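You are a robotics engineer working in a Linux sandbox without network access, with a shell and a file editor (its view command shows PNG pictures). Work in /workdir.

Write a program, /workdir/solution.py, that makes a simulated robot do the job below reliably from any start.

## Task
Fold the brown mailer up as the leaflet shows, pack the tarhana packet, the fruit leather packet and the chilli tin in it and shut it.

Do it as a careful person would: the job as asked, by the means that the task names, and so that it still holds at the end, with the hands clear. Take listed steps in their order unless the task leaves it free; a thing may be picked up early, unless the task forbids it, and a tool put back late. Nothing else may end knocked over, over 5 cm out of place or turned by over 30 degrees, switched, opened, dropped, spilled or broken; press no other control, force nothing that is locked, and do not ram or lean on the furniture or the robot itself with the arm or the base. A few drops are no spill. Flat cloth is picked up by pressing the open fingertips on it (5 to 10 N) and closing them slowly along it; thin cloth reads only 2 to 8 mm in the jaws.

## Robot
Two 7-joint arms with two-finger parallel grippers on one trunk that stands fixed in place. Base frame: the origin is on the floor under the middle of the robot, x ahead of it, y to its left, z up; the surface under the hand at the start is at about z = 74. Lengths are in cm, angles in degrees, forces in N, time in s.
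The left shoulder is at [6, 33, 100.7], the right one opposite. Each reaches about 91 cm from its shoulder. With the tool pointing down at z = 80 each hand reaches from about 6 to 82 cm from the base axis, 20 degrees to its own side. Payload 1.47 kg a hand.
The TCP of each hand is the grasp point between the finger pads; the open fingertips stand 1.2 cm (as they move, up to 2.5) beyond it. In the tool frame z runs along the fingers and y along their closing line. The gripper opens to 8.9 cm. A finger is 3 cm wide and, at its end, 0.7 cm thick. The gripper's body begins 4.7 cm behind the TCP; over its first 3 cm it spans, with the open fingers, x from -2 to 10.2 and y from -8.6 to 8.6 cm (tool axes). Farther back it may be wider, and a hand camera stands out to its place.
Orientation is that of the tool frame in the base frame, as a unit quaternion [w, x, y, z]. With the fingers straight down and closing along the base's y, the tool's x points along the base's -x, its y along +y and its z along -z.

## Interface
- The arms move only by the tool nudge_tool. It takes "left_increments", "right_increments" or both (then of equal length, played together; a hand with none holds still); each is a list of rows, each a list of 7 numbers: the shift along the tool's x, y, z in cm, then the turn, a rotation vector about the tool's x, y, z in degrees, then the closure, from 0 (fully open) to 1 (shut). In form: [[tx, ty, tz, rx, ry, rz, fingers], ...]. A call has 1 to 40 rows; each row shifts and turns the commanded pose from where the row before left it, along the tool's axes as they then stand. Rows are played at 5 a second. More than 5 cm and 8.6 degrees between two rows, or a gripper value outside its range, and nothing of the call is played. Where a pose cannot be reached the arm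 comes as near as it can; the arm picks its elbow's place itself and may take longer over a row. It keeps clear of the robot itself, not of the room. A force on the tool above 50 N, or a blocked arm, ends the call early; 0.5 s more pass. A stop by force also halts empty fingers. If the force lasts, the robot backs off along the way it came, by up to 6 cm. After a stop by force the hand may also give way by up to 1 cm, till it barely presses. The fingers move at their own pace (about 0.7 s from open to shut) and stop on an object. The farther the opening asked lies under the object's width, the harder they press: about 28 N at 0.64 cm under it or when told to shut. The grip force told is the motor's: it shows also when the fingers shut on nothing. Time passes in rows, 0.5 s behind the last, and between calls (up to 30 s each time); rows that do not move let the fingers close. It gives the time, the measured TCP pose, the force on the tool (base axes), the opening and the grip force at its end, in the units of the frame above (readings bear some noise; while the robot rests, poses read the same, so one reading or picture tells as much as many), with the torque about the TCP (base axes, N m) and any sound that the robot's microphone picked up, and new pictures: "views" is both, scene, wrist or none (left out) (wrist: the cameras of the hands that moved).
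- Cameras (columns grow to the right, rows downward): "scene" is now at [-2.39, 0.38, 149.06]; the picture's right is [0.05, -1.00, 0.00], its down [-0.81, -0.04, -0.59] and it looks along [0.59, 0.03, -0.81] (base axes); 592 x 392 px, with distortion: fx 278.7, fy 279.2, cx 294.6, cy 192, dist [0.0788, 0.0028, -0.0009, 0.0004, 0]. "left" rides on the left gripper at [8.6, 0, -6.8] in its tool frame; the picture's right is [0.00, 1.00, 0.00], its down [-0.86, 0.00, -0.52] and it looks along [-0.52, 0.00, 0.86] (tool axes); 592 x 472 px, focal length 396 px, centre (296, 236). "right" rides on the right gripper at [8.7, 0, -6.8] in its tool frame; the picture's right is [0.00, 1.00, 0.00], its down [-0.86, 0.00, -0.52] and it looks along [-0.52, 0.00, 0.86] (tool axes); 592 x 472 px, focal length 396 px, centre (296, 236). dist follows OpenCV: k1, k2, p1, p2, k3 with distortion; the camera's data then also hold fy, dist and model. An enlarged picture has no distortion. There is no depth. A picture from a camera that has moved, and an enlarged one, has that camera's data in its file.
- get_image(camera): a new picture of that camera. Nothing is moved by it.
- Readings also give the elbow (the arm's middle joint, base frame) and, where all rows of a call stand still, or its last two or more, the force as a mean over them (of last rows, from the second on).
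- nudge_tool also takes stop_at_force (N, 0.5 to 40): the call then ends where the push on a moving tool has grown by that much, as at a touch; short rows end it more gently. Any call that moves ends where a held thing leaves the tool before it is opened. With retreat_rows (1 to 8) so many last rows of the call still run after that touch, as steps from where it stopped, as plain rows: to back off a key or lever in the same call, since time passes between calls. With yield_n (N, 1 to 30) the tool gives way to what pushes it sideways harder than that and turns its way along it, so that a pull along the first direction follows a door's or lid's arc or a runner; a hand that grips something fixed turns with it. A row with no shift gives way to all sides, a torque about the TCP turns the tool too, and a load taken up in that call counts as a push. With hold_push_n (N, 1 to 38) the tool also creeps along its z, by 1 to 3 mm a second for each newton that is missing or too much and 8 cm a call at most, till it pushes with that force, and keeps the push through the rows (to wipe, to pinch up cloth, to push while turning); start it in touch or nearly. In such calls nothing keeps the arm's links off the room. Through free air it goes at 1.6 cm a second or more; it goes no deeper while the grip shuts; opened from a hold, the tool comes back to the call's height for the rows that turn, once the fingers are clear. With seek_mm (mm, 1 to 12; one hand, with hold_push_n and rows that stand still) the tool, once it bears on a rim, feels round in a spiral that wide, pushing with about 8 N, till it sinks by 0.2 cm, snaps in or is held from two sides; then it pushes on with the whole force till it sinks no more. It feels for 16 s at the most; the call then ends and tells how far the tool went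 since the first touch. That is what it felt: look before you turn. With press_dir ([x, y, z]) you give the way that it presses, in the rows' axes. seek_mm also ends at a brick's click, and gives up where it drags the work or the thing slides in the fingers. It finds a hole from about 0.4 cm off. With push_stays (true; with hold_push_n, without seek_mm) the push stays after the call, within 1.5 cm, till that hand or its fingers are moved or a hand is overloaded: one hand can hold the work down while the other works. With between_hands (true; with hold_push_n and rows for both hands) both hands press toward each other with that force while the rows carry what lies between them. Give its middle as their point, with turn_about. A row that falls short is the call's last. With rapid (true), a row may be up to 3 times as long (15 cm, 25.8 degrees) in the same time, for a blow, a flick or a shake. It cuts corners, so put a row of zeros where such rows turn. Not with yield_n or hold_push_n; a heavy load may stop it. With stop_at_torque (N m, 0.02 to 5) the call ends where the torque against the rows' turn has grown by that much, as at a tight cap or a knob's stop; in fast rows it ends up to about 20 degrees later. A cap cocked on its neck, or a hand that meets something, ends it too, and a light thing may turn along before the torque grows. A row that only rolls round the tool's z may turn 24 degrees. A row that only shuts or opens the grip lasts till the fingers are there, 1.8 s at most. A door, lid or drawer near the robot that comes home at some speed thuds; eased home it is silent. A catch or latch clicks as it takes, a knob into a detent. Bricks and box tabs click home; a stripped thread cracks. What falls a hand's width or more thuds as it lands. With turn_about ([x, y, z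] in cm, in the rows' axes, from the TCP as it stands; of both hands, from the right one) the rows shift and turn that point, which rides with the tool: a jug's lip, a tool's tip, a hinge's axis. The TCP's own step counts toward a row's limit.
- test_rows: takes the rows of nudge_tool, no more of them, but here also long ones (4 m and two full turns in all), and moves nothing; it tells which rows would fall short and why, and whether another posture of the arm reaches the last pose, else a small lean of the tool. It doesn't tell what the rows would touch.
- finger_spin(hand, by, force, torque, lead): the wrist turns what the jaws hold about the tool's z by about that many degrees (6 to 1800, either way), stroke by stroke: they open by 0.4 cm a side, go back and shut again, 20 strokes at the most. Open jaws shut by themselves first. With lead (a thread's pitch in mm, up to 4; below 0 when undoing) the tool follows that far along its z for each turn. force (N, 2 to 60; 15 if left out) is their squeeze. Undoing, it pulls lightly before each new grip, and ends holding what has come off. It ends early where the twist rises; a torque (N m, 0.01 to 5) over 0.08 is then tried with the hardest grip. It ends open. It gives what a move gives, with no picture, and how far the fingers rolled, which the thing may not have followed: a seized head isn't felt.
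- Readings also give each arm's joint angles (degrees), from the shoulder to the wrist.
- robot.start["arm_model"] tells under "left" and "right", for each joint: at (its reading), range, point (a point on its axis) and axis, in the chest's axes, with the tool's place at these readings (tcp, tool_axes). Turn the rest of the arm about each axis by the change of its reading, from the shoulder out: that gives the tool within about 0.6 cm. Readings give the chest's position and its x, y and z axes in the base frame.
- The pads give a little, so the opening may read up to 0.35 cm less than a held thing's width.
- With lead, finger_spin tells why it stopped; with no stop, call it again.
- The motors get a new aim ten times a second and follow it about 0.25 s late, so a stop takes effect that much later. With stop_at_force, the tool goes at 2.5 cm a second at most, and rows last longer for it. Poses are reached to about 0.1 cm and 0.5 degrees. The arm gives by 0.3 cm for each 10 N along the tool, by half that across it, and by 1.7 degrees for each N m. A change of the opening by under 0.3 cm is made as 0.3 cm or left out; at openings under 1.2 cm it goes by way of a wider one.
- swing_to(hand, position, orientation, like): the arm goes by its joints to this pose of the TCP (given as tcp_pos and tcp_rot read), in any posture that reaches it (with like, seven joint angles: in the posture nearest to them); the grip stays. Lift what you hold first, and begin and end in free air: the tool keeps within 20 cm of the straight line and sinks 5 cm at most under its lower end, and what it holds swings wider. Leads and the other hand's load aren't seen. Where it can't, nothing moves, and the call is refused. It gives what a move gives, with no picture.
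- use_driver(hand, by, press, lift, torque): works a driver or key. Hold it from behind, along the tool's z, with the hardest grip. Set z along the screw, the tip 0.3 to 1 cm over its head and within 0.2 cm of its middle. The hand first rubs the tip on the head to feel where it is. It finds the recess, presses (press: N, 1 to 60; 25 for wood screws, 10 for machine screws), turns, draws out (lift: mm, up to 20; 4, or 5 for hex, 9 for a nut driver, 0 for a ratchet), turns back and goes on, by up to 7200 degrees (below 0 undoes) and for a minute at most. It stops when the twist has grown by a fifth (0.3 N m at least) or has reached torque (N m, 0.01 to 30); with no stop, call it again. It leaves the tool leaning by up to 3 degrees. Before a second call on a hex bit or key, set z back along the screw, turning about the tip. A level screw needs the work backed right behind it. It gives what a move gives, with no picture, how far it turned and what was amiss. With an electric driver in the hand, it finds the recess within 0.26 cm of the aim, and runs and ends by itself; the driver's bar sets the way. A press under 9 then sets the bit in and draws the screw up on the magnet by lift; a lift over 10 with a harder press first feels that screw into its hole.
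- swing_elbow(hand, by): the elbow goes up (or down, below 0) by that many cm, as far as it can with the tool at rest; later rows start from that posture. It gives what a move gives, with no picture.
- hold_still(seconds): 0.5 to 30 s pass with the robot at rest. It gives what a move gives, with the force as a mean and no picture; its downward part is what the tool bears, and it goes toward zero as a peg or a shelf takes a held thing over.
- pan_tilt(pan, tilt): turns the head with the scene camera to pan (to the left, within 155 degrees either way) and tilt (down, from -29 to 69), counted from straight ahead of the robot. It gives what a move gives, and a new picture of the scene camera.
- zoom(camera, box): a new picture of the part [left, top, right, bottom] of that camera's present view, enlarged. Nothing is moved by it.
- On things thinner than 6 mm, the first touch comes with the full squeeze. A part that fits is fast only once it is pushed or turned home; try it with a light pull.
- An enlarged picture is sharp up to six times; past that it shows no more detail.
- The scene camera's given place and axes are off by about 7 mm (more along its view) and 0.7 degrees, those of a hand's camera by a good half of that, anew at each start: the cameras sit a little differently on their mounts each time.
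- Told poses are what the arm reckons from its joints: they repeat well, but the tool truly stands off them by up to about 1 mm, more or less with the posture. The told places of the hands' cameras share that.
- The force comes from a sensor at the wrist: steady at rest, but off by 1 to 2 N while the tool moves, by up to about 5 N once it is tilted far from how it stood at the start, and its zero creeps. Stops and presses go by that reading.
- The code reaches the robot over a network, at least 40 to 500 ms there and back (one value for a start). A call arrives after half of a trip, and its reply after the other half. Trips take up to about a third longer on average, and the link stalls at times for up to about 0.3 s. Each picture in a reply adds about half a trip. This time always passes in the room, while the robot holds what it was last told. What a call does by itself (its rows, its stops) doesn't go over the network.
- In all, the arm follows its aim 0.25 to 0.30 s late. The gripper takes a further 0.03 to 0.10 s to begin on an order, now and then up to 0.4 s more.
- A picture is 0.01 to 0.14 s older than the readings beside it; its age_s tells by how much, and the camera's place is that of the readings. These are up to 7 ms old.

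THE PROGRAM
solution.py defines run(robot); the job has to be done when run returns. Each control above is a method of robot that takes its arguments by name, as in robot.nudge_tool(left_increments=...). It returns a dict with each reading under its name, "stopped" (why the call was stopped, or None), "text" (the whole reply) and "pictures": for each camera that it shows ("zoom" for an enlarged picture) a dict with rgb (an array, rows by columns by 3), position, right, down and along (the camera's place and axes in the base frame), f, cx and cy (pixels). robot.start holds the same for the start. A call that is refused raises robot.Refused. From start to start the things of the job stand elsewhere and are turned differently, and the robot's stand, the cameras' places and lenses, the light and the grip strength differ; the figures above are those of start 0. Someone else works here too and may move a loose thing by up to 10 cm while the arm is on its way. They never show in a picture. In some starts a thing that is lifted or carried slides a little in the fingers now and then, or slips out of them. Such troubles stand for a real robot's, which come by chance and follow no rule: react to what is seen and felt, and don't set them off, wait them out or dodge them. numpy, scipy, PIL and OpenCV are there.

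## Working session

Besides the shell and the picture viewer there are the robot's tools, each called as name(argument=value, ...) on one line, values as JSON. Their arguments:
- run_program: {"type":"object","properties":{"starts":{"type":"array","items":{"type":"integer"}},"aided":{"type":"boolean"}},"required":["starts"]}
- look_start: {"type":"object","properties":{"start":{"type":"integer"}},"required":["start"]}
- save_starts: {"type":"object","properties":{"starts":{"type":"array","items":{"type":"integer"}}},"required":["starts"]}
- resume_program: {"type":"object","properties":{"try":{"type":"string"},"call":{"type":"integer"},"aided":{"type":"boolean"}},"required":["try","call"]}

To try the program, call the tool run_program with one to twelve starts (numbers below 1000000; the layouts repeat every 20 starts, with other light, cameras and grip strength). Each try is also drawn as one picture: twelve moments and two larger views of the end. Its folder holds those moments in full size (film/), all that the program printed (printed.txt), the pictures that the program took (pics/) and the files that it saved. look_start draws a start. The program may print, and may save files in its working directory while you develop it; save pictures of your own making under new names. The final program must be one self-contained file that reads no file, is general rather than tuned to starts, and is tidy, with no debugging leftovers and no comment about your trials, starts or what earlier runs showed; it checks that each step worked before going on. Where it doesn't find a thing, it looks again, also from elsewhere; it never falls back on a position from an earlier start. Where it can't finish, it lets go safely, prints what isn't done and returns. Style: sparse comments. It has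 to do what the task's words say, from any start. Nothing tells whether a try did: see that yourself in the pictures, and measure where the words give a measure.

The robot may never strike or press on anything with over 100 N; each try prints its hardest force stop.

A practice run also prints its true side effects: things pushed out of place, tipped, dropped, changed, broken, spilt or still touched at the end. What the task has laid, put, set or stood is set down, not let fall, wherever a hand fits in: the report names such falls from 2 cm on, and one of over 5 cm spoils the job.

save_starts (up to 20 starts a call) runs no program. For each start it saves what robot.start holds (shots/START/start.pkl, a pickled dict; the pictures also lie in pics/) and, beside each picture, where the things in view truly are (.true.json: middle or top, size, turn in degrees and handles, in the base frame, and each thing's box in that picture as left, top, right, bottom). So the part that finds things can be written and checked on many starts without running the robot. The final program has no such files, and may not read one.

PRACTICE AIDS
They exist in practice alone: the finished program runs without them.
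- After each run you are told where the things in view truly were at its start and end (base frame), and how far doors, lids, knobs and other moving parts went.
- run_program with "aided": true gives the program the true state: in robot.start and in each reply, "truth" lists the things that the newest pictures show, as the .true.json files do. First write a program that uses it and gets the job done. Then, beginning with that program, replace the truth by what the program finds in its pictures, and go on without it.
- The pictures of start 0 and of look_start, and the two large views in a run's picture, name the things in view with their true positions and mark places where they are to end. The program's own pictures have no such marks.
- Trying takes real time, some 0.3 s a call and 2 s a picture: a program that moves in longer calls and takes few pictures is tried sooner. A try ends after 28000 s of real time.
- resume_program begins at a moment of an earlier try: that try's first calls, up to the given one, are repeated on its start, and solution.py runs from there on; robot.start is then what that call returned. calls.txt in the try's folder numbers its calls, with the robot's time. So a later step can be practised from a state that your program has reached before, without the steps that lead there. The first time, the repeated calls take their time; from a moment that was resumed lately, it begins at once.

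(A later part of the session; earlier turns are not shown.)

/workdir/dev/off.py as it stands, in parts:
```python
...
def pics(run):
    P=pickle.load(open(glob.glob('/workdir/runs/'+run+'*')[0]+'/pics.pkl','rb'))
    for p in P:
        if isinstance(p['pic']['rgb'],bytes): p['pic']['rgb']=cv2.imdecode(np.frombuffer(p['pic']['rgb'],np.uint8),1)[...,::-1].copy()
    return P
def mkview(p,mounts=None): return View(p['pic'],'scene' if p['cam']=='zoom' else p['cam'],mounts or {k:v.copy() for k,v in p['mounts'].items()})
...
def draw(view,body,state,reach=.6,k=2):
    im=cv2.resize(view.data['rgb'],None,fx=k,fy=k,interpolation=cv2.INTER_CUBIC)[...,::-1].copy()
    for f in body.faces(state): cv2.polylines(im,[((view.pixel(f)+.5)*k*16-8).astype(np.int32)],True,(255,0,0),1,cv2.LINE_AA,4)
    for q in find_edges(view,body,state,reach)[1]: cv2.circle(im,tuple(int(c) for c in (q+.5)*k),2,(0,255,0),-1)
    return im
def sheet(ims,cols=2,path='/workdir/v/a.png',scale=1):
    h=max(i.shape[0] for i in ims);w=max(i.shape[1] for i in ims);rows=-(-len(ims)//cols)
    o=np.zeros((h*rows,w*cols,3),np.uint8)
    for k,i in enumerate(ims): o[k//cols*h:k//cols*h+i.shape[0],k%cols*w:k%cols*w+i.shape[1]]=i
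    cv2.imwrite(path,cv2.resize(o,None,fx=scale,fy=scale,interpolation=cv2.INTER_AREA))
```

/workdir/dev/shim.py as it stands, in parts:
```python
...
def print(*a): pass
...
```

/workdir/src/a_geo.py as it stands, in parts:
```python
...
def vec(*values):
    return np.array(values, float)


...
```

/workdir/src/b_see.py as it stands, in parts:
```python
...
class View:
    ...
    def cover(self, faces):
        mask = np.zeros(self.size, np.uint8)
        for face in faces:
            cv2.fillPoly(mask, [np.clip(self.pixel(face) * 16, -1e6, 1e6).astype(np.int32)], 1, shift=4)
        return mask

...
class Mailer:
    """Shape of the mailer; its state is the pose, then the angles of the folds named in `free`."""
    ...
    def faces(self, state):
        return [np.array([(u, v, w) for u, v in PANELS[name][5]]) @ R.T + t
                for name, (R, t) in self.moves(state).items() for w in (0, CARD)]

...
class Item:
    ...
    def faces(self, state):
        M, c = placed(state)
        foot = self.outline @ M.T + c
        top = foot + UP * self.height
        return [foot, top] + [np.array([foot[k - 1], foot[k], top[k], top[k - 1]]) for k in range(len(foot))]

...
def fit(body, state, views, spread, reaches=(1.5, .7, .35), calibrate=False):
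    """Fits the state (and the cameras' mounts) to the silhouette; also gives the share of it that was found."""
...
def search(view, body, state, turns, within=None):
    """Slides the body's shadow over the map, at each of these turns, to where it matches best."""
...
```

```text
truly, at the end (base frame, cm): brown mailer middle [46.3, 0.4, 74.1], turned -91.0 degrees; fruit leather packet middle [47.0, 2.6, 78.1], turned -1.0 degrees; brown mailer right wall top middle [46.1, -8.7, 79.7], turned to 88.9 degrees (shut 90.0, open 0.0); brown mailer right outer wall middle [46.1, -9.0, 76.9], turned to 89.5 degrees (shut 90.0, open 0.0); brown mailer right lid wing middle [46.1, -7.8, 77.4], turned to 91.5 degrees (shut 90.0, open 0.0); brown mailer right inner wall middle [46.1, -8.3, 77.0], turned to 90.4 degrees (shut 90.0, open 0.0); brown mailer right front ear middle [42.6, -8.6, 76.8], turned to 89.5 degrees (shut 90.0, open 0.0); brown mailer left wall top middle [46.5, 9.4, 79.6], turned to 90.8 degrees (shut 90.0, open 0.0); brown mailer lid middle [46.3, 0.4, 79.4], turned to 90.9 degrees (shut 90.0, open 0.0); brown mailer left outer wall middle [46.5, 9.7, 76.9], turned to 89.5 degrees (shut 90.0, open 0.0); brown mailer left front ear middle [43.1, 9.4, 76.8], turned to 89.5 degrees (shut 90.0, open 0.0); brown mailer left lid wing middle [46.4, 8.5, 77.4], turned to 90.5 degrees (shut 90.0, open 0.0); brown mailer left inner wall middle [46.5, 9.0, 76.9], turned to 88.4 degrees (shut 90.0, open 0.0); brown mailer back wall middle [52.4, 0.2, 76.9], turned to 91.2 degrees (shut 90.0, open 0.0); brown mailer tuck flap middle [40.4, 0.5, 76.8], turned to 88.6 degrees (shut 90.0, open 0.0); brown mailer front wall middle [40.1, 0.5, 76.9], turned to 89.2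 degrees (shut 90.0, open 0.0)
truly, parts that move: brown mailer left lid wing turns from 90 (shut) to 0 (open) degrees: 0 at the start, 0 to 155.2 on the way, 90.5 at the end; brown mailer lid turns from 90 (shut) to 0 (open) degrees: -0 at the start, -37.9 to 90.9 on the way, 90.9 at the end; brown mailer tuck flap turns from 90 (shut) to 0 (open) degrees: -0 at the start, -0.8 to 108.2 on the way, 88.6 at the end; brown mailer right front ear turns from 90 (shut) to 0 (open) degrees: -0 at the start, -8.8 to 148 on the way, 89.5 at the end; brown mailer front wall turns from 90 (shut) to 0 (open) degrees: 0 at the start, 0 to 138.9 on the way, 89.2 at the end; brown mailer left back ear turns from 90 (shut) to 0 (open) degrees: 0 at the start, -64.1 to 144.3 on the way, 89.5 at the end; brown mailer back wall turns from 90 (shut) to 0 (open) degrees: -0 at the start, -0 to 157.9 on the way, 91.2 at the end; brown mailer right lid wing turns from 90 (shut) to 0 (open) degrees: 0 at the start, 0 to 156.7 on the way, 91.5 at the end
[328 718s] FAILED pack chilli tin Refused('it found no way there; nothing moved') slide:1421/ready:635/ready:565/swing:546/call:1629/call:68/_answer:54
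[487 1018s] END close_lid

start 306: the program ran to its end; ended at 956 s after 447 calls; force stops 0; side effects: none; picture: runs/067_start306/film.png
truly, at the start (base frame, cm): brown mailer middle [49.6, 2.2, 74.1], turned -106.0 degrees; tarhana packet middle [49.9, 43.1, 75.4], turned 4.0 degrees; brown mailer inside top [50.0, 2.0, 74.3], turned -106.0 degrees; fruit leather packet middle [59.8, 35.4, 75.0], turned -165.0 degrees; chilli tin middle [54.5, -29.2, 75.5], turned -11.0 degrees; brown mailer right wall top middle [45.5, -12.5, 74.1], turned to 0.0 degrees (shut 90.0, open 0.0); brown mailer right inner wall middle [44.7, -15.4, 74.1], turned to 0.0 degrees (shut 90.0, open 0.0); brown mailer right outer wall middle [46.3, -9.5, 74.1], turned to 0.0 degrees (shut 90.0, open 0.0); brown mailer right back ear middle [54.9, -11.5, 74.1], turned to 0.0 degrees (shut 90.0, open 0.0); brown mailer right front ear middle [38.0, -6.8, 74.1], turned to -0.0 degrees (shut 90.0, open 0.0); brown mailer right lid wing middle [64.0, -12.5, 74.1], turned to 0.0 degrees (shut 90.0, open 0.0); brown mailer back wall middle [58.2, -0.2, 74.1], turned to -0.0 degrees (shut 90.0, open 0.0); brown mailer front wall middle [41.0, 4.5, 74.1], turned to 0.0 degrees (shut 90.0, open 0.0); brown mailer lid middle [66.6, -2.6, 74.1], turned to -0.0 degrees (shut 90.0, open 0.0); brown mailer left front ear middle [44.3, 15.8, 74.1], turned to -0.0 degrees (shut 90.0, open 0.0); brown mailer left wall top middle [53.6, 16.8, 74.1], turned to 0.0 degrees (shut 90.0, open 0.0)
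truly, at the end (base frame, cm): brown mailer middle [46.6, -0.1, 74.1], turned -90.0 degrees; fruit leather packet middle [47.4, 2.3, 78.1], turned 0.0 degrees; brown mailer right wall top middle [46.5, -9.1, 79.7], turned to 88.6 degrees (shut 90.0, open 0.0); brown mailer right outer wall middle [46.5, -9.4, 76.9], turned to 89.5 degrees (shut 90.0, open 0.0); brown mailer right lid wing middle [46.5, -8.3, 77.4], turned to 90.6 degrees (shut 90.0, open 0.0); brown mailer right inner wall middle [46.5, -8.7, 77.0], turned to 90.6 degrees (shut 90.0, open 0.0); brown mailer right front ear middle [43.1, -9.1, 76.8], turned to 89.5 degrees (shut 90.0, open 0.0); brown mailer left wall top middle [46.6, 8.9, 79.7], turned to 88.2 degrees (shut 90.0, open 0.0); brown mailer lid middle [46.6, -0.1, 79.4], turned to 90.9 degrees (shut 90.0, open 0.0); brown mailer left outer wall middle [46.6, 9.3, 76.9], turned to 89.5 degrees (shut 90.0, open 0.0); brown mailer left front ear middle [43.2, 8.9, 76.8], turned to 89.5 degrees (shut 90.0, open 0.0); brown mailer left lid wing middle [46.6, 8.1, 77.4], turned to 90.5 degrees (shut 90.0, open 0.0); brown mailer left inner wall middle [46.6, 8.6, 77.0], turned to 91.0 degrees (shut 90.0, open 0.0); brown mailer back wall middle [52.7, -0.1, 76.9], turned to 91.3 degrees (shut 90.0, open 0.0); brown mailer tuck flap middle [40.7, -0.1, 76.8], turned to 88.6 degrees (shut 90.0, open 0.0); brown mailer front wall middle [40.4, -0.1, 76.9], turned to 89.1 degrees (shut 90.0, open 0.0)
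truly, parts that move: brown mailer right wall top turns from 90 (shut) to 0 (open) degrees: 0 at the start, 0 to 99.2 on the way, 88.6 at the end; brown mailer right inner wall turns from 90 (shut) to 0 (open) degrees: 0 at the start, 0 to 108.3 on the way, 90.6 at the end; brown mailer right outer wall turns from 90 (shut) to 0 (open) degrees: 0 at the start, 0 to 90.5 on the way, 89.5 at the end; brown mailer right back ear turns from 90 (shut) to 0 (open) degrees: 0 at the start, -62.8 to 145.2 on the way, 89.5 at the end; brown mailer right front ear turns from 90 (shut) to 0 (open) degrees: -0 at the start, -10.2 to 151.4 on the way, 89.5 at the end; brown mailer right lid wing turns from 90 (shut) to 0 (open) degrees: 0 at the start, 0 to 156.8 on the way, 90.6 at the end; brown mailer back wall turns from 90 (shut) to 0 (open) degrees: -0 at the start, -0 to 157.5 on the way, 91.3 at the end; brown mailer front wall turns from 90 (shut) to 0 (open) degrees: 0 at the start, 0 to 139.5 on the way, 89.1 at the end
[447 954s] END close_lid

start 307: the program ran to its end; ended at 970 s after 456 calls; force stops 0; side effects: none; picture: runs/067_start307/film.png
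truly, at the start (base frame, cm): brown mailer middle [65.5, 9.0, 74.1], turned 30.0 degrees; tarhana packet middle [45.3, 45.0, 75.4], turned 83.0 degrees; brown mailer inside top [65.3, 9.4, 74.3], turned 30.0 degrees; fruit leather packet middle [74.9, 36.5, 75.0], turned 79.0 degrees; chilli tin middle [52.6, -13.7, 75.5], turned -124.0 degrees; brown mailer left inner wall middle [49.6, 0.0, 74.1], turned to 0.0 degrees (shut 90.0, open 0.0); brown mailer left wall top middle [52.3, 1.5, 74.1], turned to 0.0 degrees (shut 90.0, open 0.0); brown mailer tuck flap middle [52.6, 31.6, 74.1], turned to -0.0 degrees (shut 90.0, open 0.0); brown mailer left outer wall middle [54.9, 3.0, 74.1], turned to 0.0 degrees (shut 90.0, open 0.0); brown mailer left front ear middle [59.6, -4.4, 74.1], turned to -0.0 degrees (shut 90.0, open 0.0); brown mailer lid middle [56.8, 24.4, 74.1], turned to 0.0 degrees (shut 90.0, open 0.0); brown mailer left back ear middle [51.0, 10.9, 74.1], turned to 0.0 degrees (shut 90.0, open 0.0); brown mailer left lid wing middle [47.8, 19.5, 74.1], turned to 0.0 degrees (shut 90.0, open 0.0); brown mailer right lid wing middle [65.6, 29.5, 74.1], turned to 0.0 degrees (shut 90.0, open 0.0); brown mailer front wall middle [69.8, 1.3, 74.1], turned to 0.0 degrees (shut 90.0, open 0.0); brown mailer back wall middle [61.1, 16.8, 74.1], turned to -0.0 degrees (shut 90.0, open 0.0)
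truly, at the end (base frame, cm): brown mailer middle [46.4, 0.4, 74.1], turned -90.0 degrees; fruit leather packet middle [47.4, 2.6, 78.1], turned 180.0 degrees; brown mailer right wall top middle [46.4, -8.6, 79.7], turned to 83.3 degrees (shut 90.0, open 0.0); brown mailer right outer wall middle [46.4, -8.9, 76.9], turned to 89.5 degrees (shut 90.0, open 0.0); brown mailer right lid wing middle [46.3, -7.7, 77.4], turned to 92.1 degrees (shut 90.0, open 0.0); brown mailer right inner wall middle [46.4, -8.2, 77.0], turned to 95.9 degrees (shut 90.0, open 0.0); brown mailer right front ear middle [42.9, -8.6, 76.8], turned to 89.5 degrees (shut 90.0, open 0.0); brown mailer left wall top middle [46.5, 9.4, 79.6], turned to 91.2 degrees (shut 90.0, open 0.0); brown mailer lid middle [46.4, 0.4, 79.4], turned to 90.9 degrees (shut 90.0, open 0.0); brown mailer left outer wall middle [46.5, 9.8, 76.9], turned to 89.5 degrees (shut 90.0, open 0.0); brown mailer left front ear middle [43.0, 9.4, 76.8], turned to 89.5 degrees (shut 90.0, open 0.0); brown mailer left lid wing middle [46.4, 8.6, 77.4], turned to 90.4 degrees (shut 90.0, open 0.0); brown mailer left inner wall middle [46.5, 9.0, 76.9], turned to 88.0 degrees (shut 90.0, open 0.0); brown mailer back wall middle [52.5, 0.4, 76.9], turned to 91.3 degrees (shut 90.0, open 0.0); brown mailer tuck flap middle [40.5, 0.4, 76.8], turned to 88.6 degrees (shut 90.0, open 0.0); brown mailer front wall middle [40.2, 0.4, 76.9], turned to 89.1 degrees (shut 90.0, open 0.0)
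truly, parts that move: brown mailer left inner wall turns from 90 (shut) to 0 (open) degrees: 0 at the start, 0 to 108.8 on the way, 88 at the end; brown mailer left wall top turns from 90 (shut) to 0 (open) degrees: 0 at the start, 0 to 98.8 on the way, 91.2 at the end; brown mailer tuck flap turns from 90 (shut) to 0 (open) degrees: -0 at the start, -0.7 to 108 on the way, 88.6 at the end; brown mailer left outer wall turns from 90 (shut) to 0 (open) degrees: 0 at the start, -1.2 to 90.5 on the way, 89.5 at the end; brown mailer left front ear turns from 90 (shut) to 0 (open) degrees: -0 at the start, -8.8 to 150.2 on the way, 89.5 at the end; brown mailer lid turns from 90 (shut) to 0 (open) degrees: 0 at the start, -37.7 to 90.9 on the way, 90.9 at the end; brown mailer left back ear turns from 90 (shut) to 0 (open) degrees: 0 at the start, -64.3 to 141.2 on the way, 89.5 at the end; brown mailer left lid wing turns from 90 (shut) to 0 (open) degrees: 0 at the start, 0 to 156.1 on the way, 90.4 at the end
[456 970s] END close_lid

start 308: the program ran to its end; ended at 899 s after 456 calls; force stops 0; side effects: none; picture: runs/067_start308/film.png
truly, at the start (base frame, cm): brown mailer middle [55.0, 6.4, 74.1], turned 138.0 degrees; tarhana packet middle [50.7, 37.3, 75.4], turned 120.0 degrees; brown mailer inside top [54.7, 6.1, 74.3], turned 138.0 degrees; fruit leather packet middle [67.9, 26.2, 75.0], turned -11.0 degrees; chilli tin middle [52.3, -30.0, 75.5], turned -174.0 degrees; brown mailer lid middle [43.2, -6.7, 74.1], turned to -0.0 degrees (shut 90.0, open 0.0); brown mailer left lid wing middle [50.7, -13.7, 74.1], turned to 0.0 degrees (shut 90.0, open 0.0); brown mailer tuck flap middle [37.6, -13.0, 74.1], turned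 to -0.0 degrees (shut 90.0, open 0.0); brown mailer back wall middle [49.1, -0.2, 74.1], turned to -0.0 degrees (shut 90.0, open 0.0); brown mailer right inner wall middle [41.5, 18.6, 74.1], turned to 0.0 degrees (shut 90.0, open 0.0); brown mailer left back ear middle [57.9, -7.9, 74.1], turned to 0.0 degrees (shut 90.0, open 0.0); brown mailer right front ear middle [52.2, 20.8, 74.1], turned to -0.0 degrees (shut 90.0, open 0.0); brown mailer right lid wing middle [35.5, 0.0, 74.1], turned to 0.0 degrees (shut 90.0, open 0.0); brown mailer right wall top middle [43.7, 16.6, 74.1], turned to 0.0 degrees (shut 90.0, open 0.0); brown mailer right outer wall middle [46.0, 14.5, 74.1], turned to 0.0 degrees (shut 90.0, open 0.0); brown mailer right back ear middle [40.4, 7.7, 74.1], turned to 0.0 degrees (shut 90.0, open 0.0)
truly, at the end (base frame, cm): brown mailer middle [46.4, -0.3, 74.1], turned -91.0 degrees; fruit leather packet middle [47.4, 2.1, 78.1], turned 179.0 degrees; brown mailer right wall top middle [46.3, -9.3, 79.7], turned to 87.9 degrees (shut 90.0, open 0.0); brown mailer right outer wall middle [46.3, -9.7, 76.9], turned to 89.5 degrees (shut 90.0, open 0.0); brown mailer right lid wing middle [46.2, -8.5, 77.4], turned to 89.1 degrees (shut 90.0, open 0.0); brown mailer right inner wall middle [46.3, -9.0, 77.0], turned to 91.3 degrees (shut 90.0, open 0.0); brown mailer right front ear middle [42.8, -9.3, 76.8], turned to 89.5 degrees (shut 90.0, open 0.0); brown mailer left wall top middle [46.5, 8.7, 79.7], turned to 86.2 degrees (shut 90.0, open 0.0); brown mailer lid middle [46.4, -0.3, 79.4], turned to 90.9 degrees (shut 90.0, open 0.0); brown mailer left outer wall middle [46.5, 9.0, 76.9], turned to 89.5 degrees (shut 90.0, open 0.0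); brown mailer left front ear middle [43.0, 8.7, 76.8], turned to 89.5 degrees (shut 90.0, open 0.0); brown mailer left lid wing middle [46.4, 7.9, 77.4], turned to 90.7 degrees (shut 90.0, open 0.0); brown mailer left inner wall middle [46.5, 8.3, 77.0], turned to 93.0 degrees (shut 90.0, open 0.0); brown mailer back wall middle [52.5, -0.4, 76.9], turned to 91.3 degrees (shut 90.0, open 0.0); brown mailer tuck flap middle [40.5, -0.3, 76.8], turned to 88.6 degrees (shut 90.0, open 0.0); brown mailer front wall middle [40.2, -0.3, 76.9], turned to 89.1 degrees (shut 90.0, open 0.0)
truly, parts that move: brown mailer lid turns from 90 (shut) to 0 (open) degrees: -0 at the start, -38.2 to 90.9 on the way, 90.9 at the end; brown mailer left lid wing turns from 90 (shut) to 0 (open) degrees: 0 at the start, 0 to 155.8 on the way, 90.7 at the end; brown mailer tuck flap turns from 90 (shut) to 0 (open) degrees: -0 at the start, -0.6 to 108.4 on the way, 88.6 at the end; brown mailer back wall turns from 90 (shut) to 0 (open) degrees: -0 at the start, -0 to 157.3 on the way, 91.3 at the end; brown mailer right inner wall turns from 90 (shut) to 0 (open) degrees: 0 at the start, 0 to 107.1 on the way, 91.3 at the end; brown mailer left back ear turns from 90 (shut) to 0 (open) degrees: 0 at the start, -62.2 to 138.9 on the way, 89.5 at the end; brown mailer right front ear turns from 90 (shut) to 0 (open) degrees: -0 at the start, -8.8 to 146 on the way, 89.5 at the end; brown mailer right lid wing turns from 90 (shut) to 0 (open) degrees: 0 at the start, 0 to 154 on the way, 89.1 at the end
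[456 898s] END close_lid

start 309: the program ran to its end; ended at 882 s after 447 calls; force stops 0; side effects: none; picture: runs/067_start309/film.png
truly, at the start (base frame, cm): brown mailer middle [46.3, -6.0, 74.1], turned -75.0 degrees; tarhana packet middle [51.0, 23.7, 75.4], turned 28.0 degrees; brown mailer inside top [46.7, -5.9, 74.3], turned -75.0 degrees; fruit leather packet middle [73.5, 17.0, 75.0], turned 143.0 degrees; chilli tin middle [64.3, -34.0, 75.5], turned 50.0 degrees; brown mailer left inner wall middle [41.5, 11.6, 74.1], turned to 0.0 degrees (shut 90.0, open 0.0); brown mailer left wall top middle [42.3, 8.6, 74.1], turned to 0.0 degrees (shut 90.0, open 0.0); brown mailer left outer wall middle [43.1, 5.7, 74.1], turned to 0.0 degrees (shut 90.0, open 0.0); brown mailer left back ear middle [51.7, 7.6, 74.1], turned to 0.0 degrees (shut 90.0, open 0.0); brown mailer left front ear middle [34.8, 3.0, 74.1], turned to -0.0 degrees (shut 90.0, open 0.0); brown mailer left lid wing middle [60.8, 8.5, 74.1], turned to 0.0 degrees (shut 90.0, open 0.0); brown mailer back wall middle [54.9, -3.7, 74.1], turned to -0.0 degrees (shut 90.0, open 0.0); brown mailer right front ear middle [40.9, -19.6, 74.1], turned to -0.0 degrees (shut 90.0, open 0.0); brown mailer front wall middle [37.7, -8.3, 74.1], turned to 0.0 degrees (shut 90.0, open 0.0); brown mailer right outer wall middle [49.4, -17.7, 74.1], turned to 0.0 degrees (shut 90.0, open 0.0); brown mailer right wall top middle [50.2, -20.7, 74.1], turned to 0.0 degrees (shut 90.0, open 0.0)
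truly, at the end (base frame, cm): brown mailer middle [43.5, -0.1, 74.1], turned -91.0 degrees; fruit leather packet middle [44.7, 2.2, 78.1], turned -1.0 degrees; brown mailer right wall top middle [43.4, -9.1, 79.7], turned to 86.9 degrees (shut 90.0, open 0.0); brown mailer right outer wall middle [43.4, -9.5, 76.9], turned to 89.5 degrees (shut 90.0, open 0.0); brown mailer right lid wing middle [43.4, -8.2, 77.4], turned to 91.6 degrees (shut 90.0, open 0.0); brown mailer right inner wall middle [43.4, -8.7, 77.0], turned to 92.3 degrees (shut 90.0, open 0.0); brown mailer right front ear middle [40.0, -9.1, 76.8], turned to 89.5 degrees (shut 90.0, open 0.0); brown mailer left wall top middle [43.6, 8.9, 79.7], turned to 85.4 degrees (shut 90.0, open 0.0); brown mailer lid middle [43.6, -0.1, 79.4], turned to 90.9 degrees (shut 90.0, open 0.0); brown mailer left outer wall middle [43.6, 9.2, 76.9], turned to 89.5 degrees (shut 90.0, open 0.0); brown mailer left front ear middle [40.2, 8.9, 76.8], turned to 89.5 degrees (shut 90.0, open 0.0); brown mailer left lid wing middle [43.6, 8.0, 77.4], turned to 92.7 degrees (shut 90.0, open 0.0); brown mailer left inner wall middle [43.6, 8.5, 77.0], turned to 93.9 degrees (shut 90.0, open 0.0); brown mailer back wall middle [49.6, -0.2, 76.9], turned to 91.3 degrees (shut 90.0, open 0.0); brown mailer tuck flap middle [37.6, 0.0, 76.8], turned to 88.6 degrees (shut 90.0, open 0.0); brown mailer front wall middle [37.3, 0.0, 76.9], turned to 89.1 degrees (shut 90.0, open 0.0)
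truly, parts that move: brown mailer left inner wall turns from 90 (shut) to 0 (open) degrees: 0 at the start, 0 to 100 on the way, 93.9 at the end; brown mailer left wall top turns from 90 (shut) to 0 (open) degrees: 0 at the start, 0 to 98.4 on the way, 85.4 at the end; brown mailer left outer wall turns from 90 (shut) to 0 (open) degrees: 0 at the start, -1.8 to 90.5 on the way, 89.5 at the end; brown mailer left back ear turns from 90 (shut) to 0 (open) degrees: 0 at the start, -64 to 140.5 on the way, 89.5 at the end; brown mailer left front ear turns from 90 (shut) to 0 (open) degrees: -0 at the start, -6.9 to 150.7 on the way, 89.5 at the end; brown mailer left lid wing turns from 90 (shut) to 0 (open) degrees: 0 at the start, 0 to 158.9 on the way, 92.7 at the end; brown mailer back wall turns from 90 (shut) to 0 (open) degrees: -0 at the start, -0 to 157.9 on the way, 91.3 at the end; brown mailer right front ear turns from 90 (shut) to 0 (open) degrees: -0 at the start, -6.9 to 149.4 on the way, 89.5 at the end
[447 882s] END close_lid

start 310: the program ran to its end; ended at 1012 s after 511 calls; force stops 0; side effects: none; picture: runs/067_start310/film.png
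truly, at the start (base frame, cm): brown mailer middle [69.1, -6.6, 74.1], turned 120.0 degrees; tarhana packet middle [48.2, 31.5, 75.4], turned -71.0 degrees; brown mailer inside top [68.8, -6.8, 74.3], turned 120.0 degrees; fruit leather packet middle [70.7, 34.9, 75.0], turned 178.0 degrees; chilli tin middle [60.0, -33.3, 75.5], turned -8.0 degrees; brown mailer tuck flap middle [46.5, -19.5, 74.1], turned to -0.0 degrees (shut 90.0, open 0.0); brown mailer right lid wing middle [48.6, -6.5, 74.1], turned to 0.0 degrees (shut 90.0, open 0.0); brown mailer lid middle [53.8, -15.3, 74.1], turned to -0.0 degrees (shut 90.0, open 0.0); brown mailer right back ear middle [55.7, -0.7, 74.1], turned to 0.0 degrees (shut 90.0, open 0.0); brown mailer back wall middle [61.4, -11.0, 74.1], turned to -0.0 degrees (shut 90.0, open 0.0); brown mailer left lid wing middle [58.7, -24.3, 74.1], turned to 0.0 degrees (shut 90.0, open 0.0); brown mailer left back ear middle [67.3, -21.1, 74.1], turned to 0.0 degrees (shut 90.0, open 0.0); brown mailer right outer wall middle [63.1, 3.9, 74.1], turned to 0.0 degrees (shut 90.0, open 0.0); brown mailer right inner wall middle [60.1, 9.3, 74.1], turned to 0.0 degrees (shut 90.0, open 0.0); brown mailer right wall top middle [61.6, 6.6, 74.1], turned to 0.0 degrees (shut 90.0, open 0.0); brown mailer left outer wall middle [75.1, -17.1, 74.1], turned to 0.0 degrees (shut 90.0, open 0.0)
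truly, at the end (base frame, cm): brown mailer middle [46.3, 0.0, 74.1], turned -91.0 degrees; fruit leather packet middle [47.3, 2.3, 78.1], turned -1.0 degrees; brown mailer right wall top middle [46.1, -9.0, 79.7], turned to 88.7 degrees (shut 90.0, open 0.0); brown mailer right outer wall middle [46.1, -9.3, 76.9], turned to 89.5 degrees (shut 90.0, open 0.0); brown mailer right lid wing middle [46.1, -8.1, 77.4], turned to 92.7 degrees (shut 90.0, open 0.0); brown mailer right inner wall middle [46.1, -8.6, 77.0], turned to 90.6 degrees (shut 90.0, open 0.0); brown mailer left wall top middle [46.5, 9.0, 79.7], turned to 87.1 degrees (shut 90.0, open 0.0); brown mailer lid middle [46.3, 0.0, 79.4], turned to 90.9 degrees (shut 90.0, open 0.0); brown mailer left outer wall middle [46.5, 9.4, 76.9], turned to 89.5 degrees (shut 90.0, open 0.0); brown mailer left front ear middle [43.1, 9.1, 76.8], turned to 89.5 degrees (shut 90.0, open 0.0); brown mailer left lid wing middle [46.5, 8.2, 77.4], turned to 89.4 degrees (shut 90.0, open 0.0); brown mailer left inner wall middle [46.5, 8.7, 77.0], turned to 92.1 degrees (shut 90.0, open 0.0); brown mailer back wall middle [52.4, -0.1, 76.9], turned to 91.3 degrees (shut 90.0, open 0.0); brown mailer tuck flap middle [40.4, 0.2, 76.8], turned to 88.6 degrees (shut 90.0, open 0.0); brown mailer front wall middle [40.1, 0.2, 76.9], turned to 89.1 degrees (shut 90.0, open 0.0)
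truly, parts that move: brown mailer tuck flap turns from 90 (shut) to 0 (open) degrees: -0 at the start, -0.3 to 108.3 on the way, 88.6 at the end; brown mailer right lid wing turns from 90 (shut) to 0 (open) degrees: 0 at the start, 0 to 158.8 on the way, 92.7 at the end; brown mailer lid turns from 90 (shut) to 0 (open) degrees: -0 at the start, -37.3 to 90.9 on the way, 90.9 at the end; brown mailer right back ear turns from 90 (shut) to 0 (open) degrees: 0 at the start, -63.1 to 144.8 on the way, 89.5 at the end; brown mailer back wall turns from 90 (shut) to 0 (open) degrees: -0 at the start, -0 to 157.6 on the way, 91.3 at the end; brown mailer left lid wing turns from 90 (shut) to 0 (open) degrees: 0 at the start, 0 to 153.4 on the way, 89.4 at the end; brown mailer left back ear turns from 90 (shut) to 0 (open) degrees: 0 at the start, -63.1 to 141.1 on the way, 89.5 at the end; brown mailer right outer wall turns from 90 (shut) to 0 (open) degrees: 0 at the start, 0 to 90.5 on the way, 89.5 at the end
[511 1011s] END close_lid

start 311: the program ran to its end; ended at 1025 s after 525 calls; force stops 0; side effects: none; picture: runs/067_start311/film.png
truly, at the start (base frame, cm): brown mailer middle [66.7, 9.8, 74.1], turned 65.0 degrees; tarhana packet middle [62.8, 37.6, 75.4], turned -150.0 degrees; brown mailer inside top [66.3, 9.9, 74.3], turned 65.0 degrees; fruit leather packet middle [83.4, 41.2, 75.0], turned 130.0 degrees; chilli tin middle [77.0, -17.3, 75.5], turned 127.0 degrees; brown mailer right lid wing middle [55.0, 26.6, 74.1], turned to 0.0 degrees (shut 90.0, open 0.0); brown mailer left inner wall middle [58.9, -6.7, 74.1], turned to 0.0 degrees (shut 90.0, open 0.0); brown mailer tuck flap middle [43.2, 20.9, 74.1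], turned to -0.0 degrees (shut 90.0, open 0.0); brown mailer left back ear middle [53.7, 3.0, 74.1], turned to 0.0 degrees (shut 90.0, open 0.0); brown mailer left wall top middle [60.2, -3.9, 74.1], turned to 0.0 degrees (shut 90.0, open 0.0); brown mailer lid middle [50.8, 17.3, 74.1], turned to -0.0 degrees (shut 90.0, open 0.0); brown mailer right back ear middle [63.8, 24.1, 74.1], turned to 0.0 degrees (shut 90.0, open 0.0); brown mailer left outer wall middle [61.5, -1.2, 74.1], turned to 0.0 degrees (shut 90.0, open 0.0); brown mailer left lid wing middle [46.2, 8.2, 74.1], turned to 0.0 degrees (shut 90.0, open 0.0); brown mailer back wall middle [58.6, 13.6, 74.1], turned to -0.0 degrees (shut 90.0, open 0.0); brown mailer left front ear middle [69.6, -4.6, 74.1], turned to -0.0 degrees (shut 90.0, open 0.0)
truly, at the end (base frame, cm): brown mailer middle [55.9, 0.4, 74.1], turned -91.0 degrees; fruit leather packet middle [56.6, 2.5, 78.1], turned -1.0 degrees; brown mailer right wall top middle [55.7, -8.6, 79.7], turned to 87.8 degrees (shut 90.0, open 0.0); brown mailer right outer wall middle [55.7, -9.0, 76.9], turned to 89.5 degrees (shut 90.0, open 0.0); brown mailer right lid wing middle [55.7, -7.7, 77.4], turned to 92.0 degrees (shut 90.0, open 0.0); brown mailer right inner wall middle [55.7, -8.3, 77.0], turned to 91.4 degrees (shut 90.0, open 0.0); brown mailer right front ear middle [52.2, -8.6, 76.8], turned to 89.5 degrees (shut 90.0, open 0.0); brown mailer left wall top middle [56.0, 9.4, 79.6], turned to 92.3 degrees (shut 90.0, open 0.0); brown mailer lid middle [55.9, 0.4, 79.4], turned to 91.0 degrees (shut 90.0, open 0.0); brown mailer left front ear middle [52.5, 9.5, 76.8], turned to 89.5 degrees (shut 90.0, open 0.0); brown mailer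 left outer wall middle [56.0, 9.7, 76.9], turned to 89.5 degrees (shut 90.0, open 0.0); brown mailer left lid wing middle [55.9, 8.6, 77.4], turned to 90.0 degrees (shut 90.0, open 0.0); brown mailer left inner wall middle [56.0, 9.0, 76.9], turned to 87.0 degrees (shut 90.0, open 0.0); brown mailer back wall middle [61.9, 0.3, 76.9], turned to 91.2 degrees (shut 90.0, open 0.0); brown mailer tuck flap middle [50.0, 0.5, 76.8], turned to 88.6 degrees (shut 90.0, open 0.0); brown mailer front wall middle [49.7, 0.5, 76.9], turned to 89.2 degrees (shut 90.0, open 0.0)
truly, parts that move: brown mailer right lid wing turns from 90 (shut) to 0 (open) degrees: 0 at the start, 0 to 156.9 on the way, 92 at the end; brown mailer left inner wall turns from 90 (shut) to 0 (open) degrees: 0 at the start, 0 to 108.6 on the way, 87 at the end; brown mailer tuck flap turns from 90 (shut) to 0 (open) degrees: -0 at the start, -0.9 to 108.3 on the way, 88.6 at the end; brown mailer left back ear turns from 90 (shut) to 0 (open) degrees: 0 at the start, -78.8 to 137.2 on the way, 89.5 at the end; brown mailer left wall top turns from 90 (shut) to 0 (open) degrees: 0 at the start, 0 to 98.6 on the way, 92.3 at the end; brown mailer lid turns from 90 (shut) to 0 (open) degrees: -0 at the start, -38 to 91 on the way, 91 at the end; brown mailer right back ear turns from 90 (shut) to 0 (open) degrees: 0 at the start, -78.8 to 147.7 on the way, 89.5 at the end; brown mailer left outer wall turns from 90 (shut) to 0 (open) degrees: 0 at the start, -0.1 to 90.4 on the way, 89.5 at the end
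[525 1025s] END close_lid
```

```bash
cd /workdir; ls runs/067_start303 runs/067_start303/pics | head -30; cat dev/off.py
```

```text
runs/067_start303:
calls.txt
film
film.png
log.txt
pics
pics.pkl
printed.txt
solution.py

runs/067_start303/pics:
000_left.json
000_left.png
000_right.json
000_right.png
000_scene.json
000_scene.png
004_scene.json
004_scene.png
005_scene.json
005_scene.png
006_zoom.json
006_zoom.png
009_scene.json
009_scene.png
010_scene.json
010_scene.png
011_zoom.json
011_zoom.png
012_scene.json
import glob,pickle,sys,numpy as np,cv2
exec(''.join(open(f).read() for f in sorted(glob.glob('/workdir/src/[a-g]_*.py'))))
np.set_printoptions(precision=2,suppress=True,linewidth=200)
def pics(run):
    P=pickle.load(open(glob.glob('/workdir/runs/'+run+'*')[0]+'/pics.pkl','rb'))
    for p in P:
        if isinstance(p['pic']['rgb'],bytes): p['pic']['rgb']=cv2.imdecode(np.frombuffer(p['pic']['rgb'],np.uint8),1)[...,::-1].copy()
    return P
def mkview(p,mounts=None): return View(p['pic'],'scene' if p['cam']=='zoom' else p['cam'],mounts or {k:v.copy() for k,v in p['mounts'].items()})
def tru(p,name):
    for t in p['truth'] or []:
        if t['name']==name: return t
def draw(view,body,state,reach=.6,k=2):
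    im=cv2.resize(view.data['rgb'],None,fx=k,fy=k,interpolation=cv2.INTER_CUBIC)[...,::-1].copy()
    for f in body.faces(state): cv2.polylines(im,[((view.pixel(f)+.5)*k*16-8).astype(np.int32)],True,(255,0,0),1,cv2.LINE_AA,4)
    for q in find_edges(view,body,state,reach)[1]: cv2.circle(im,tuple(int(c) for c in (q+.5)*k),2,(0,255,0),-1)
    return im
def sheet(ims,cols=2,path='/workdir/v/a.png',scale=1):
    h=max(i.shape[0] for i in ims);w=max(i.shape[1] for i in ims);rows=-(-len(ims)//cols)
    o=np.zeros((h*rows,w*cols,3),np.uint8)
    for k,i in enumerate(ims): o[k//cols*h:k//cols*h+i.shape[0],k%cols*w:k%cols*w+i.shape[1]]=i
    cv2.imwrite(path,cv2.resize(o,None,fx=scale,fy=scale,interpolation=cv2.INTER_AREA))
```

View /workdir/runs/067_start303/film.png

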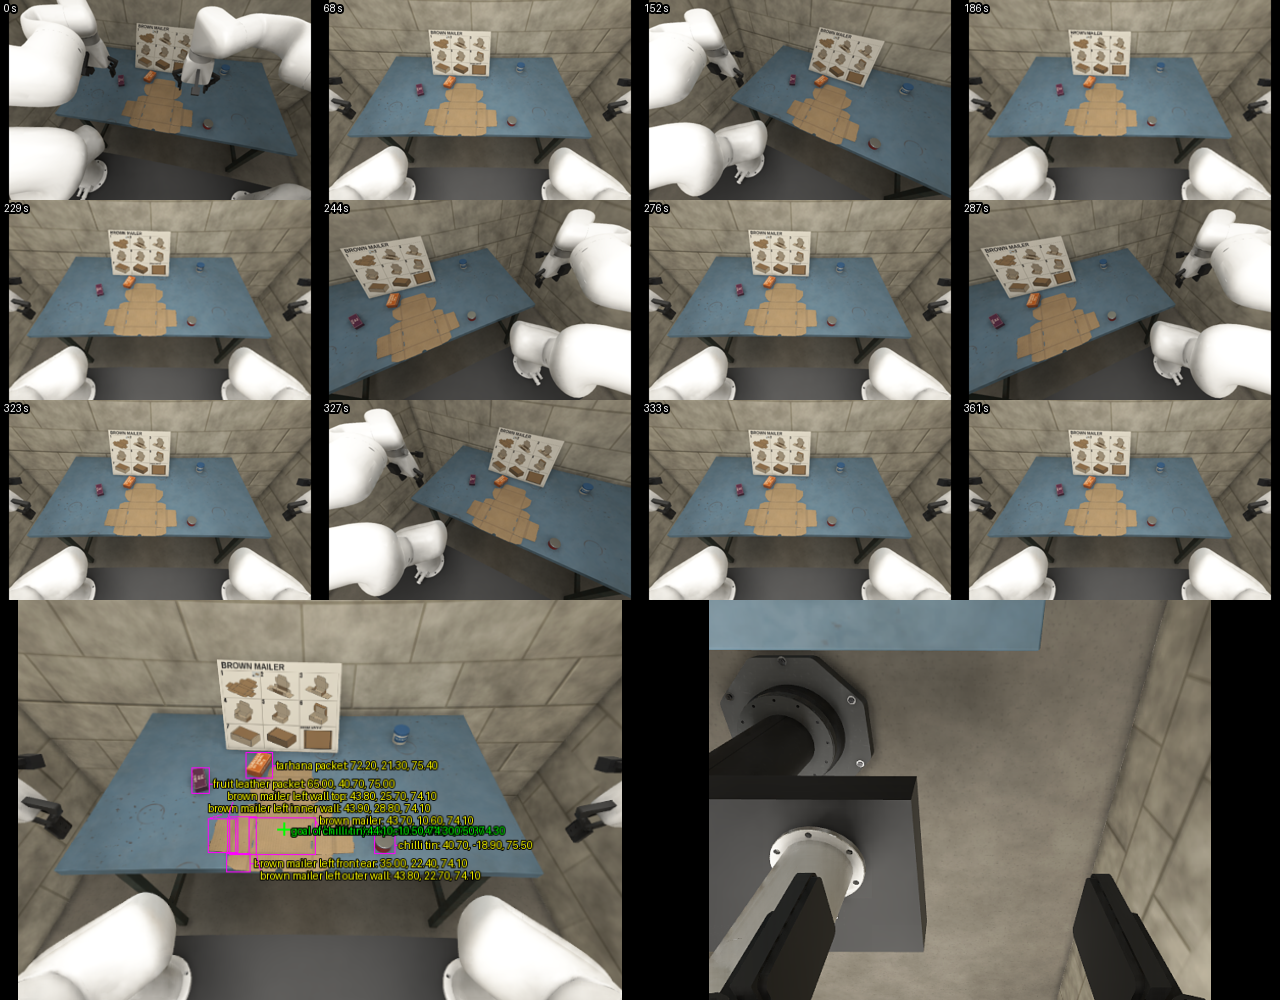

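```bash
cd /workdir && cat > /tmp/a.py <<'E'
exec(open('dev/off.py').read())
ims=[]
for s in range(300,312):
    P=pics('067_start%d'%s); p=P[0]; v=mkview(p)
    ims.append(p['pic']['rgb'][...,::-1])
    rgb=p['pic']['rgb'].astype(float)+2
    c=np.log(rgb[...,[0,2]]/rgb[...,1:2])
    pose=[q['pose'] for q in P if q['pose'] is not None]
    pose=pose[0] if pose else vec(43.7,10.6,-91)
    m=cv2.erode(v.cover(Mailer().faces(pose)),np.ones((5,5)))>0
    print(s,p['cam'],'table',np.median(c[v.table],0),np.median(rgb[v.table],0),'card',np.median(c[m],0),np.median(rgb[m],0),'rel',np.median(v.colour[m],0))
sheet(ims,3,scale=.75)
E
python3 /tmp/a.py; ls shots | tr '\n' ' '
```

```text
300 scene table [-0.23  0.1 ] [ 93. 117. 129.] card [ 0.15 -0.32] [170. 146. 107.] rel [ 0.37 -0.41]
301 scene table [-0.2  0.1] [ 91. 110. 121.] card [ 0.18 -0.31] [166. 139. 102.] rel [ 0.38 -0.41]
302 scene table [-0.19  0.13] [ 98. 119. 136.] card [ 0.18 -0.27] [176. 147. 112.] rel [ 0.38 -0.4 ]
303 scene table [-0.2   0.09] [ 95. 115. 127.] card [ 0.17 -0.31] [174. 146. 108.] rel [ 0.37 -0.4 ]
304 scene table [-0.18  0.07] [ 94. 113. 121.] card [ 0.2  -0.34] [174. 143. 102.] rel [ 0.38 -0.41]
305 scene table [-0.14  0.06] [ 84.  96. 102.] card [ 0.24 -0.36] [157. 124.  87.] rel [ 0.38 -0.42]
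306 scene table [-0.28  0.14] [ 98. 129. 149.] card [ 0.1  -0.25] [181. 164. 127.] rel [ 0.38 -0.4 ]
307 scene table [-0.21  0.1 ] [ 91. 112. 124.] card [ 0.17 -0.31] [163. 138. 101.] rel [ 0.38 -0.41]
308 scene table [-0.2   0.09] [ 99. 121. 133.] card [ 0.17 -0.31] [184. 155. 114.] rel [ 0.37 -0.4 ]
309 scene table [-0.18  0.03] [ 90. 107. 111.] card [ 0.2  -0.38] [167. 137.  93.] rel [ 0.38 -0.42]
310 scene table [-0.14  0.08] [ 99. 113. 123.] card [ 0.24 -0.32] [179. 141. 103.] rel [ 0.37 -0.4 ]
311 scene table [-0.17  0.03] [101. 119. 122.] card [ 0.21 -0.39] [186. 151. 103.] rel [ 0.37 -0.41]
0 1 10 11 12 13 14 15 16 17 18 19 2 3 4 5 6 7 8 9 
```

View /workdir/v/a.png

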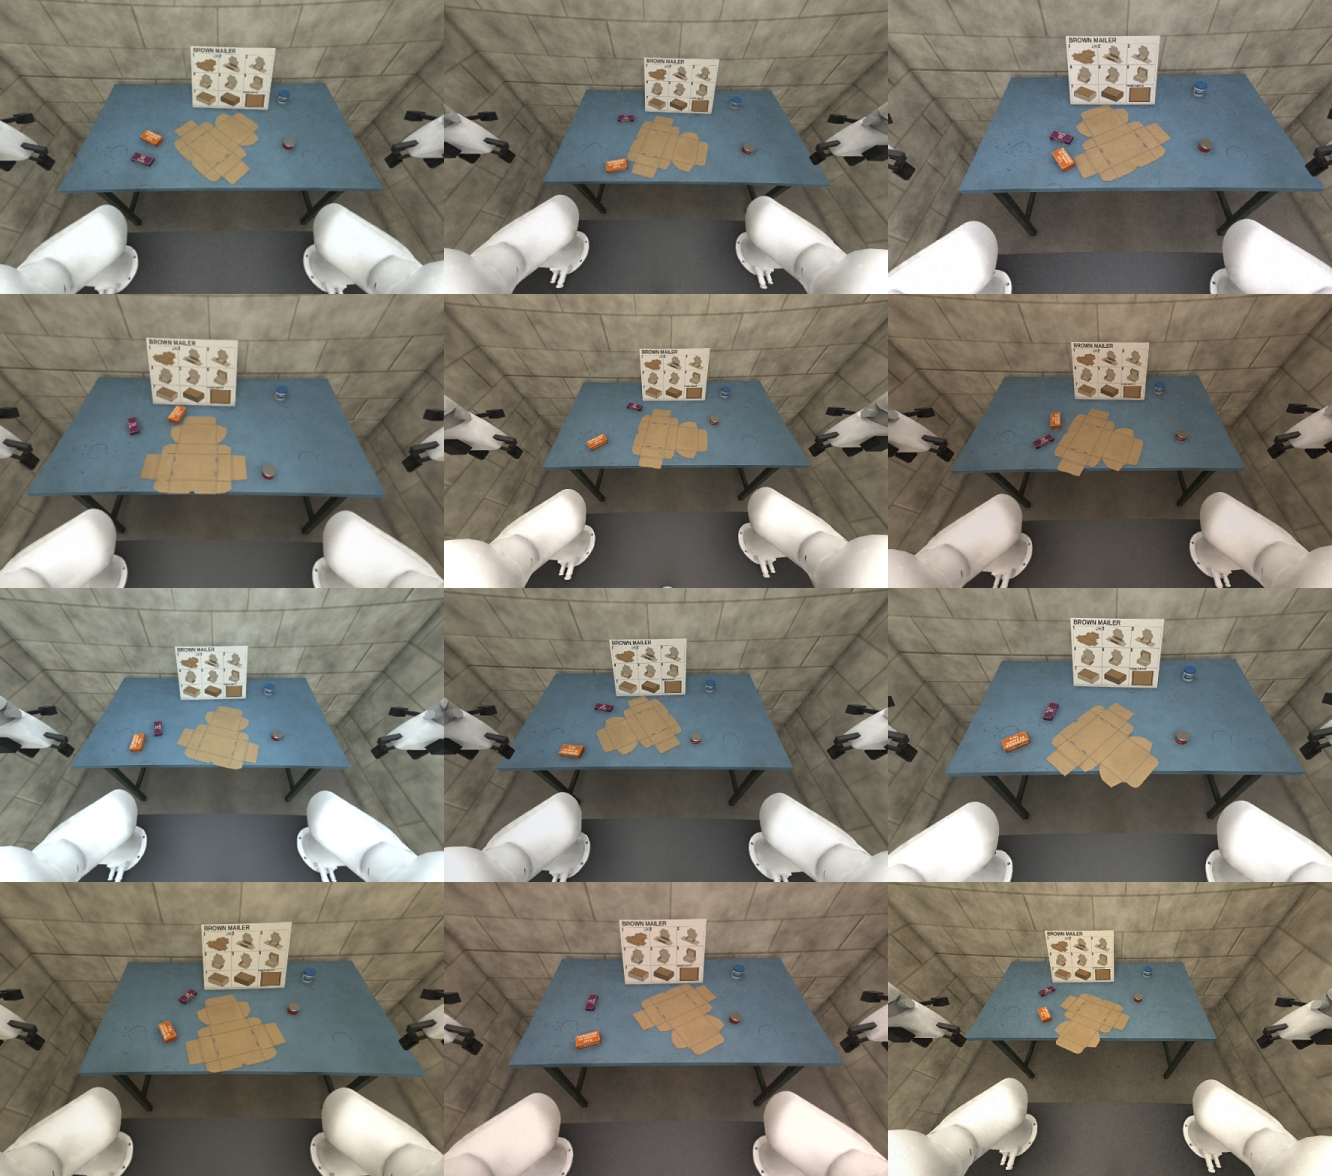

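```bash
cd /workdir && cat > /tmp/a.py <<'E'
exec(open('dev/off.py').read())
P=pics('067_start303'); ims=[]
for k in range(0,8,2):
    v=mkview(P[k]); z=mkview(P[k+1])
    pose=search(v,Mailer(),vec(55,0,0),range(-180,180,5)); pose=search(v,Mailer(),pose,range(-4,5,2))
    st,sh=fit(Mailer(),pose,[z],[2,2,5],(2.5,1.2,.6,.35))
    print(P[k]['cam'],P[k+1]['cam'],pose,st,sh)
    if k<4:
        im=draw(v,Mailer(),pose,k=1); im[v.brown]=(0,0,255); ims+= [im,draw(z,Mailer(),st,k=1)]
sheet(ims,2)
E
python3 /tmp/a.py
```

```text
scene scene [ 42.   10.5 -92. ] [ 41.94  10.8  -91.21] 0.6952380952380952
zoom scene [ 42.   10.5 -92. ] [ 41.94  10.79 -91.18] 0.7061611374407583
scene zoom [ 42.   10.5 -92. ] [ 42.26  10.99 -92.14] 0.46037735849056605
scene scene [ 42.   10.5 -92. ] [ 41.77  10.58 -91.08] 0.7465437788018433
```

View /workdir/v/a.png

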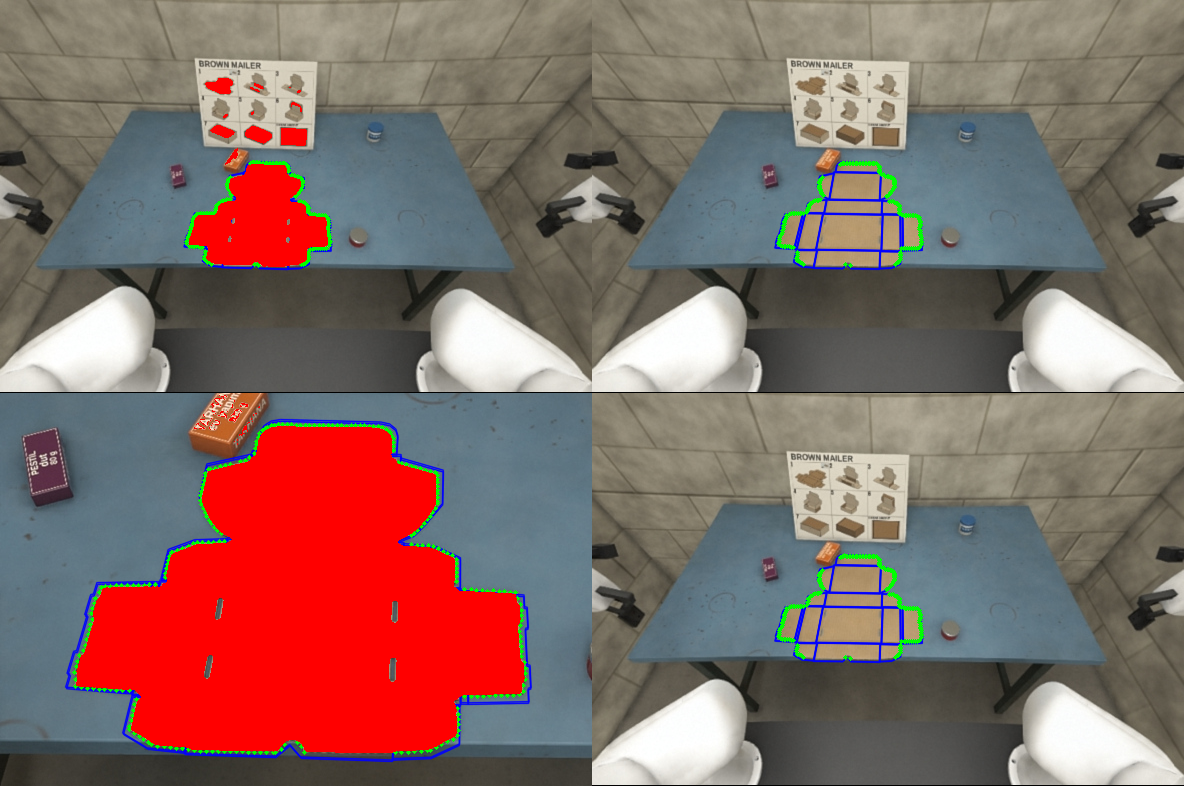

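```bash
cd /workdir && cat > /tmp/a.py <<'E'
exec(open('dev/off.py').read())
M=[]
for r in sorted(glob.glob('runs/05[467]_*')+glob.glob('runs/067_*')):
    try: P=pickle.load(open(r+'/pics.pkl','rb'))
    except Exception as e: continue
    m=P[-1]['mounts']; M.append(np.r_[m['scene'],m['left'],m['right']])
M=np.array(M); print(len(M)); print(M.mean(0)); print(M.std(0)); print(abs(M).max(0))
P=pics('067_start303')
v=mkview(P[4]); z=mkview(P[5]); pose=vec(42,10.5,-92)
print(fit(Mailer(),pose,[z],[2,2,5],(2.5,1.2,.6,.35),calibrate=True),z.mounts)
E
python3 /tmp/a.py
```

```text
42
[-0.09  0.06 -0.16 -0.05 -0.12  0.1   0.02 -0.02 -0.1   0.06 -0.02  0.06 -0.11 -0.13  0.03 -0.05  0.04  0.15]
[0.38 0.43 0.82 0.41 0.34 0.36 0.22 0.22 0.44 0.25 0.23 0.27 0.26 0.24 0.38 0.28 0.28 0.28]
[0.78 0.95 2.15 0.97 0.7  0.9  0.53 0.66 1.53 0.65 0.44 0.76 0.83 0.69 0.9  0.59 0.62 0.81]
(array([ 43.99,  10.62, -91.28]), np.float64(0.9963503649635036)) {'scene': array([ 0.03, -0.68, -1.26,  0.65,  0.06,  0.23]), 'left': array([0., 0., 0., 0., 0., 0.]), 'right': array([0., 0., 0., 0., 0., 0.])}
```

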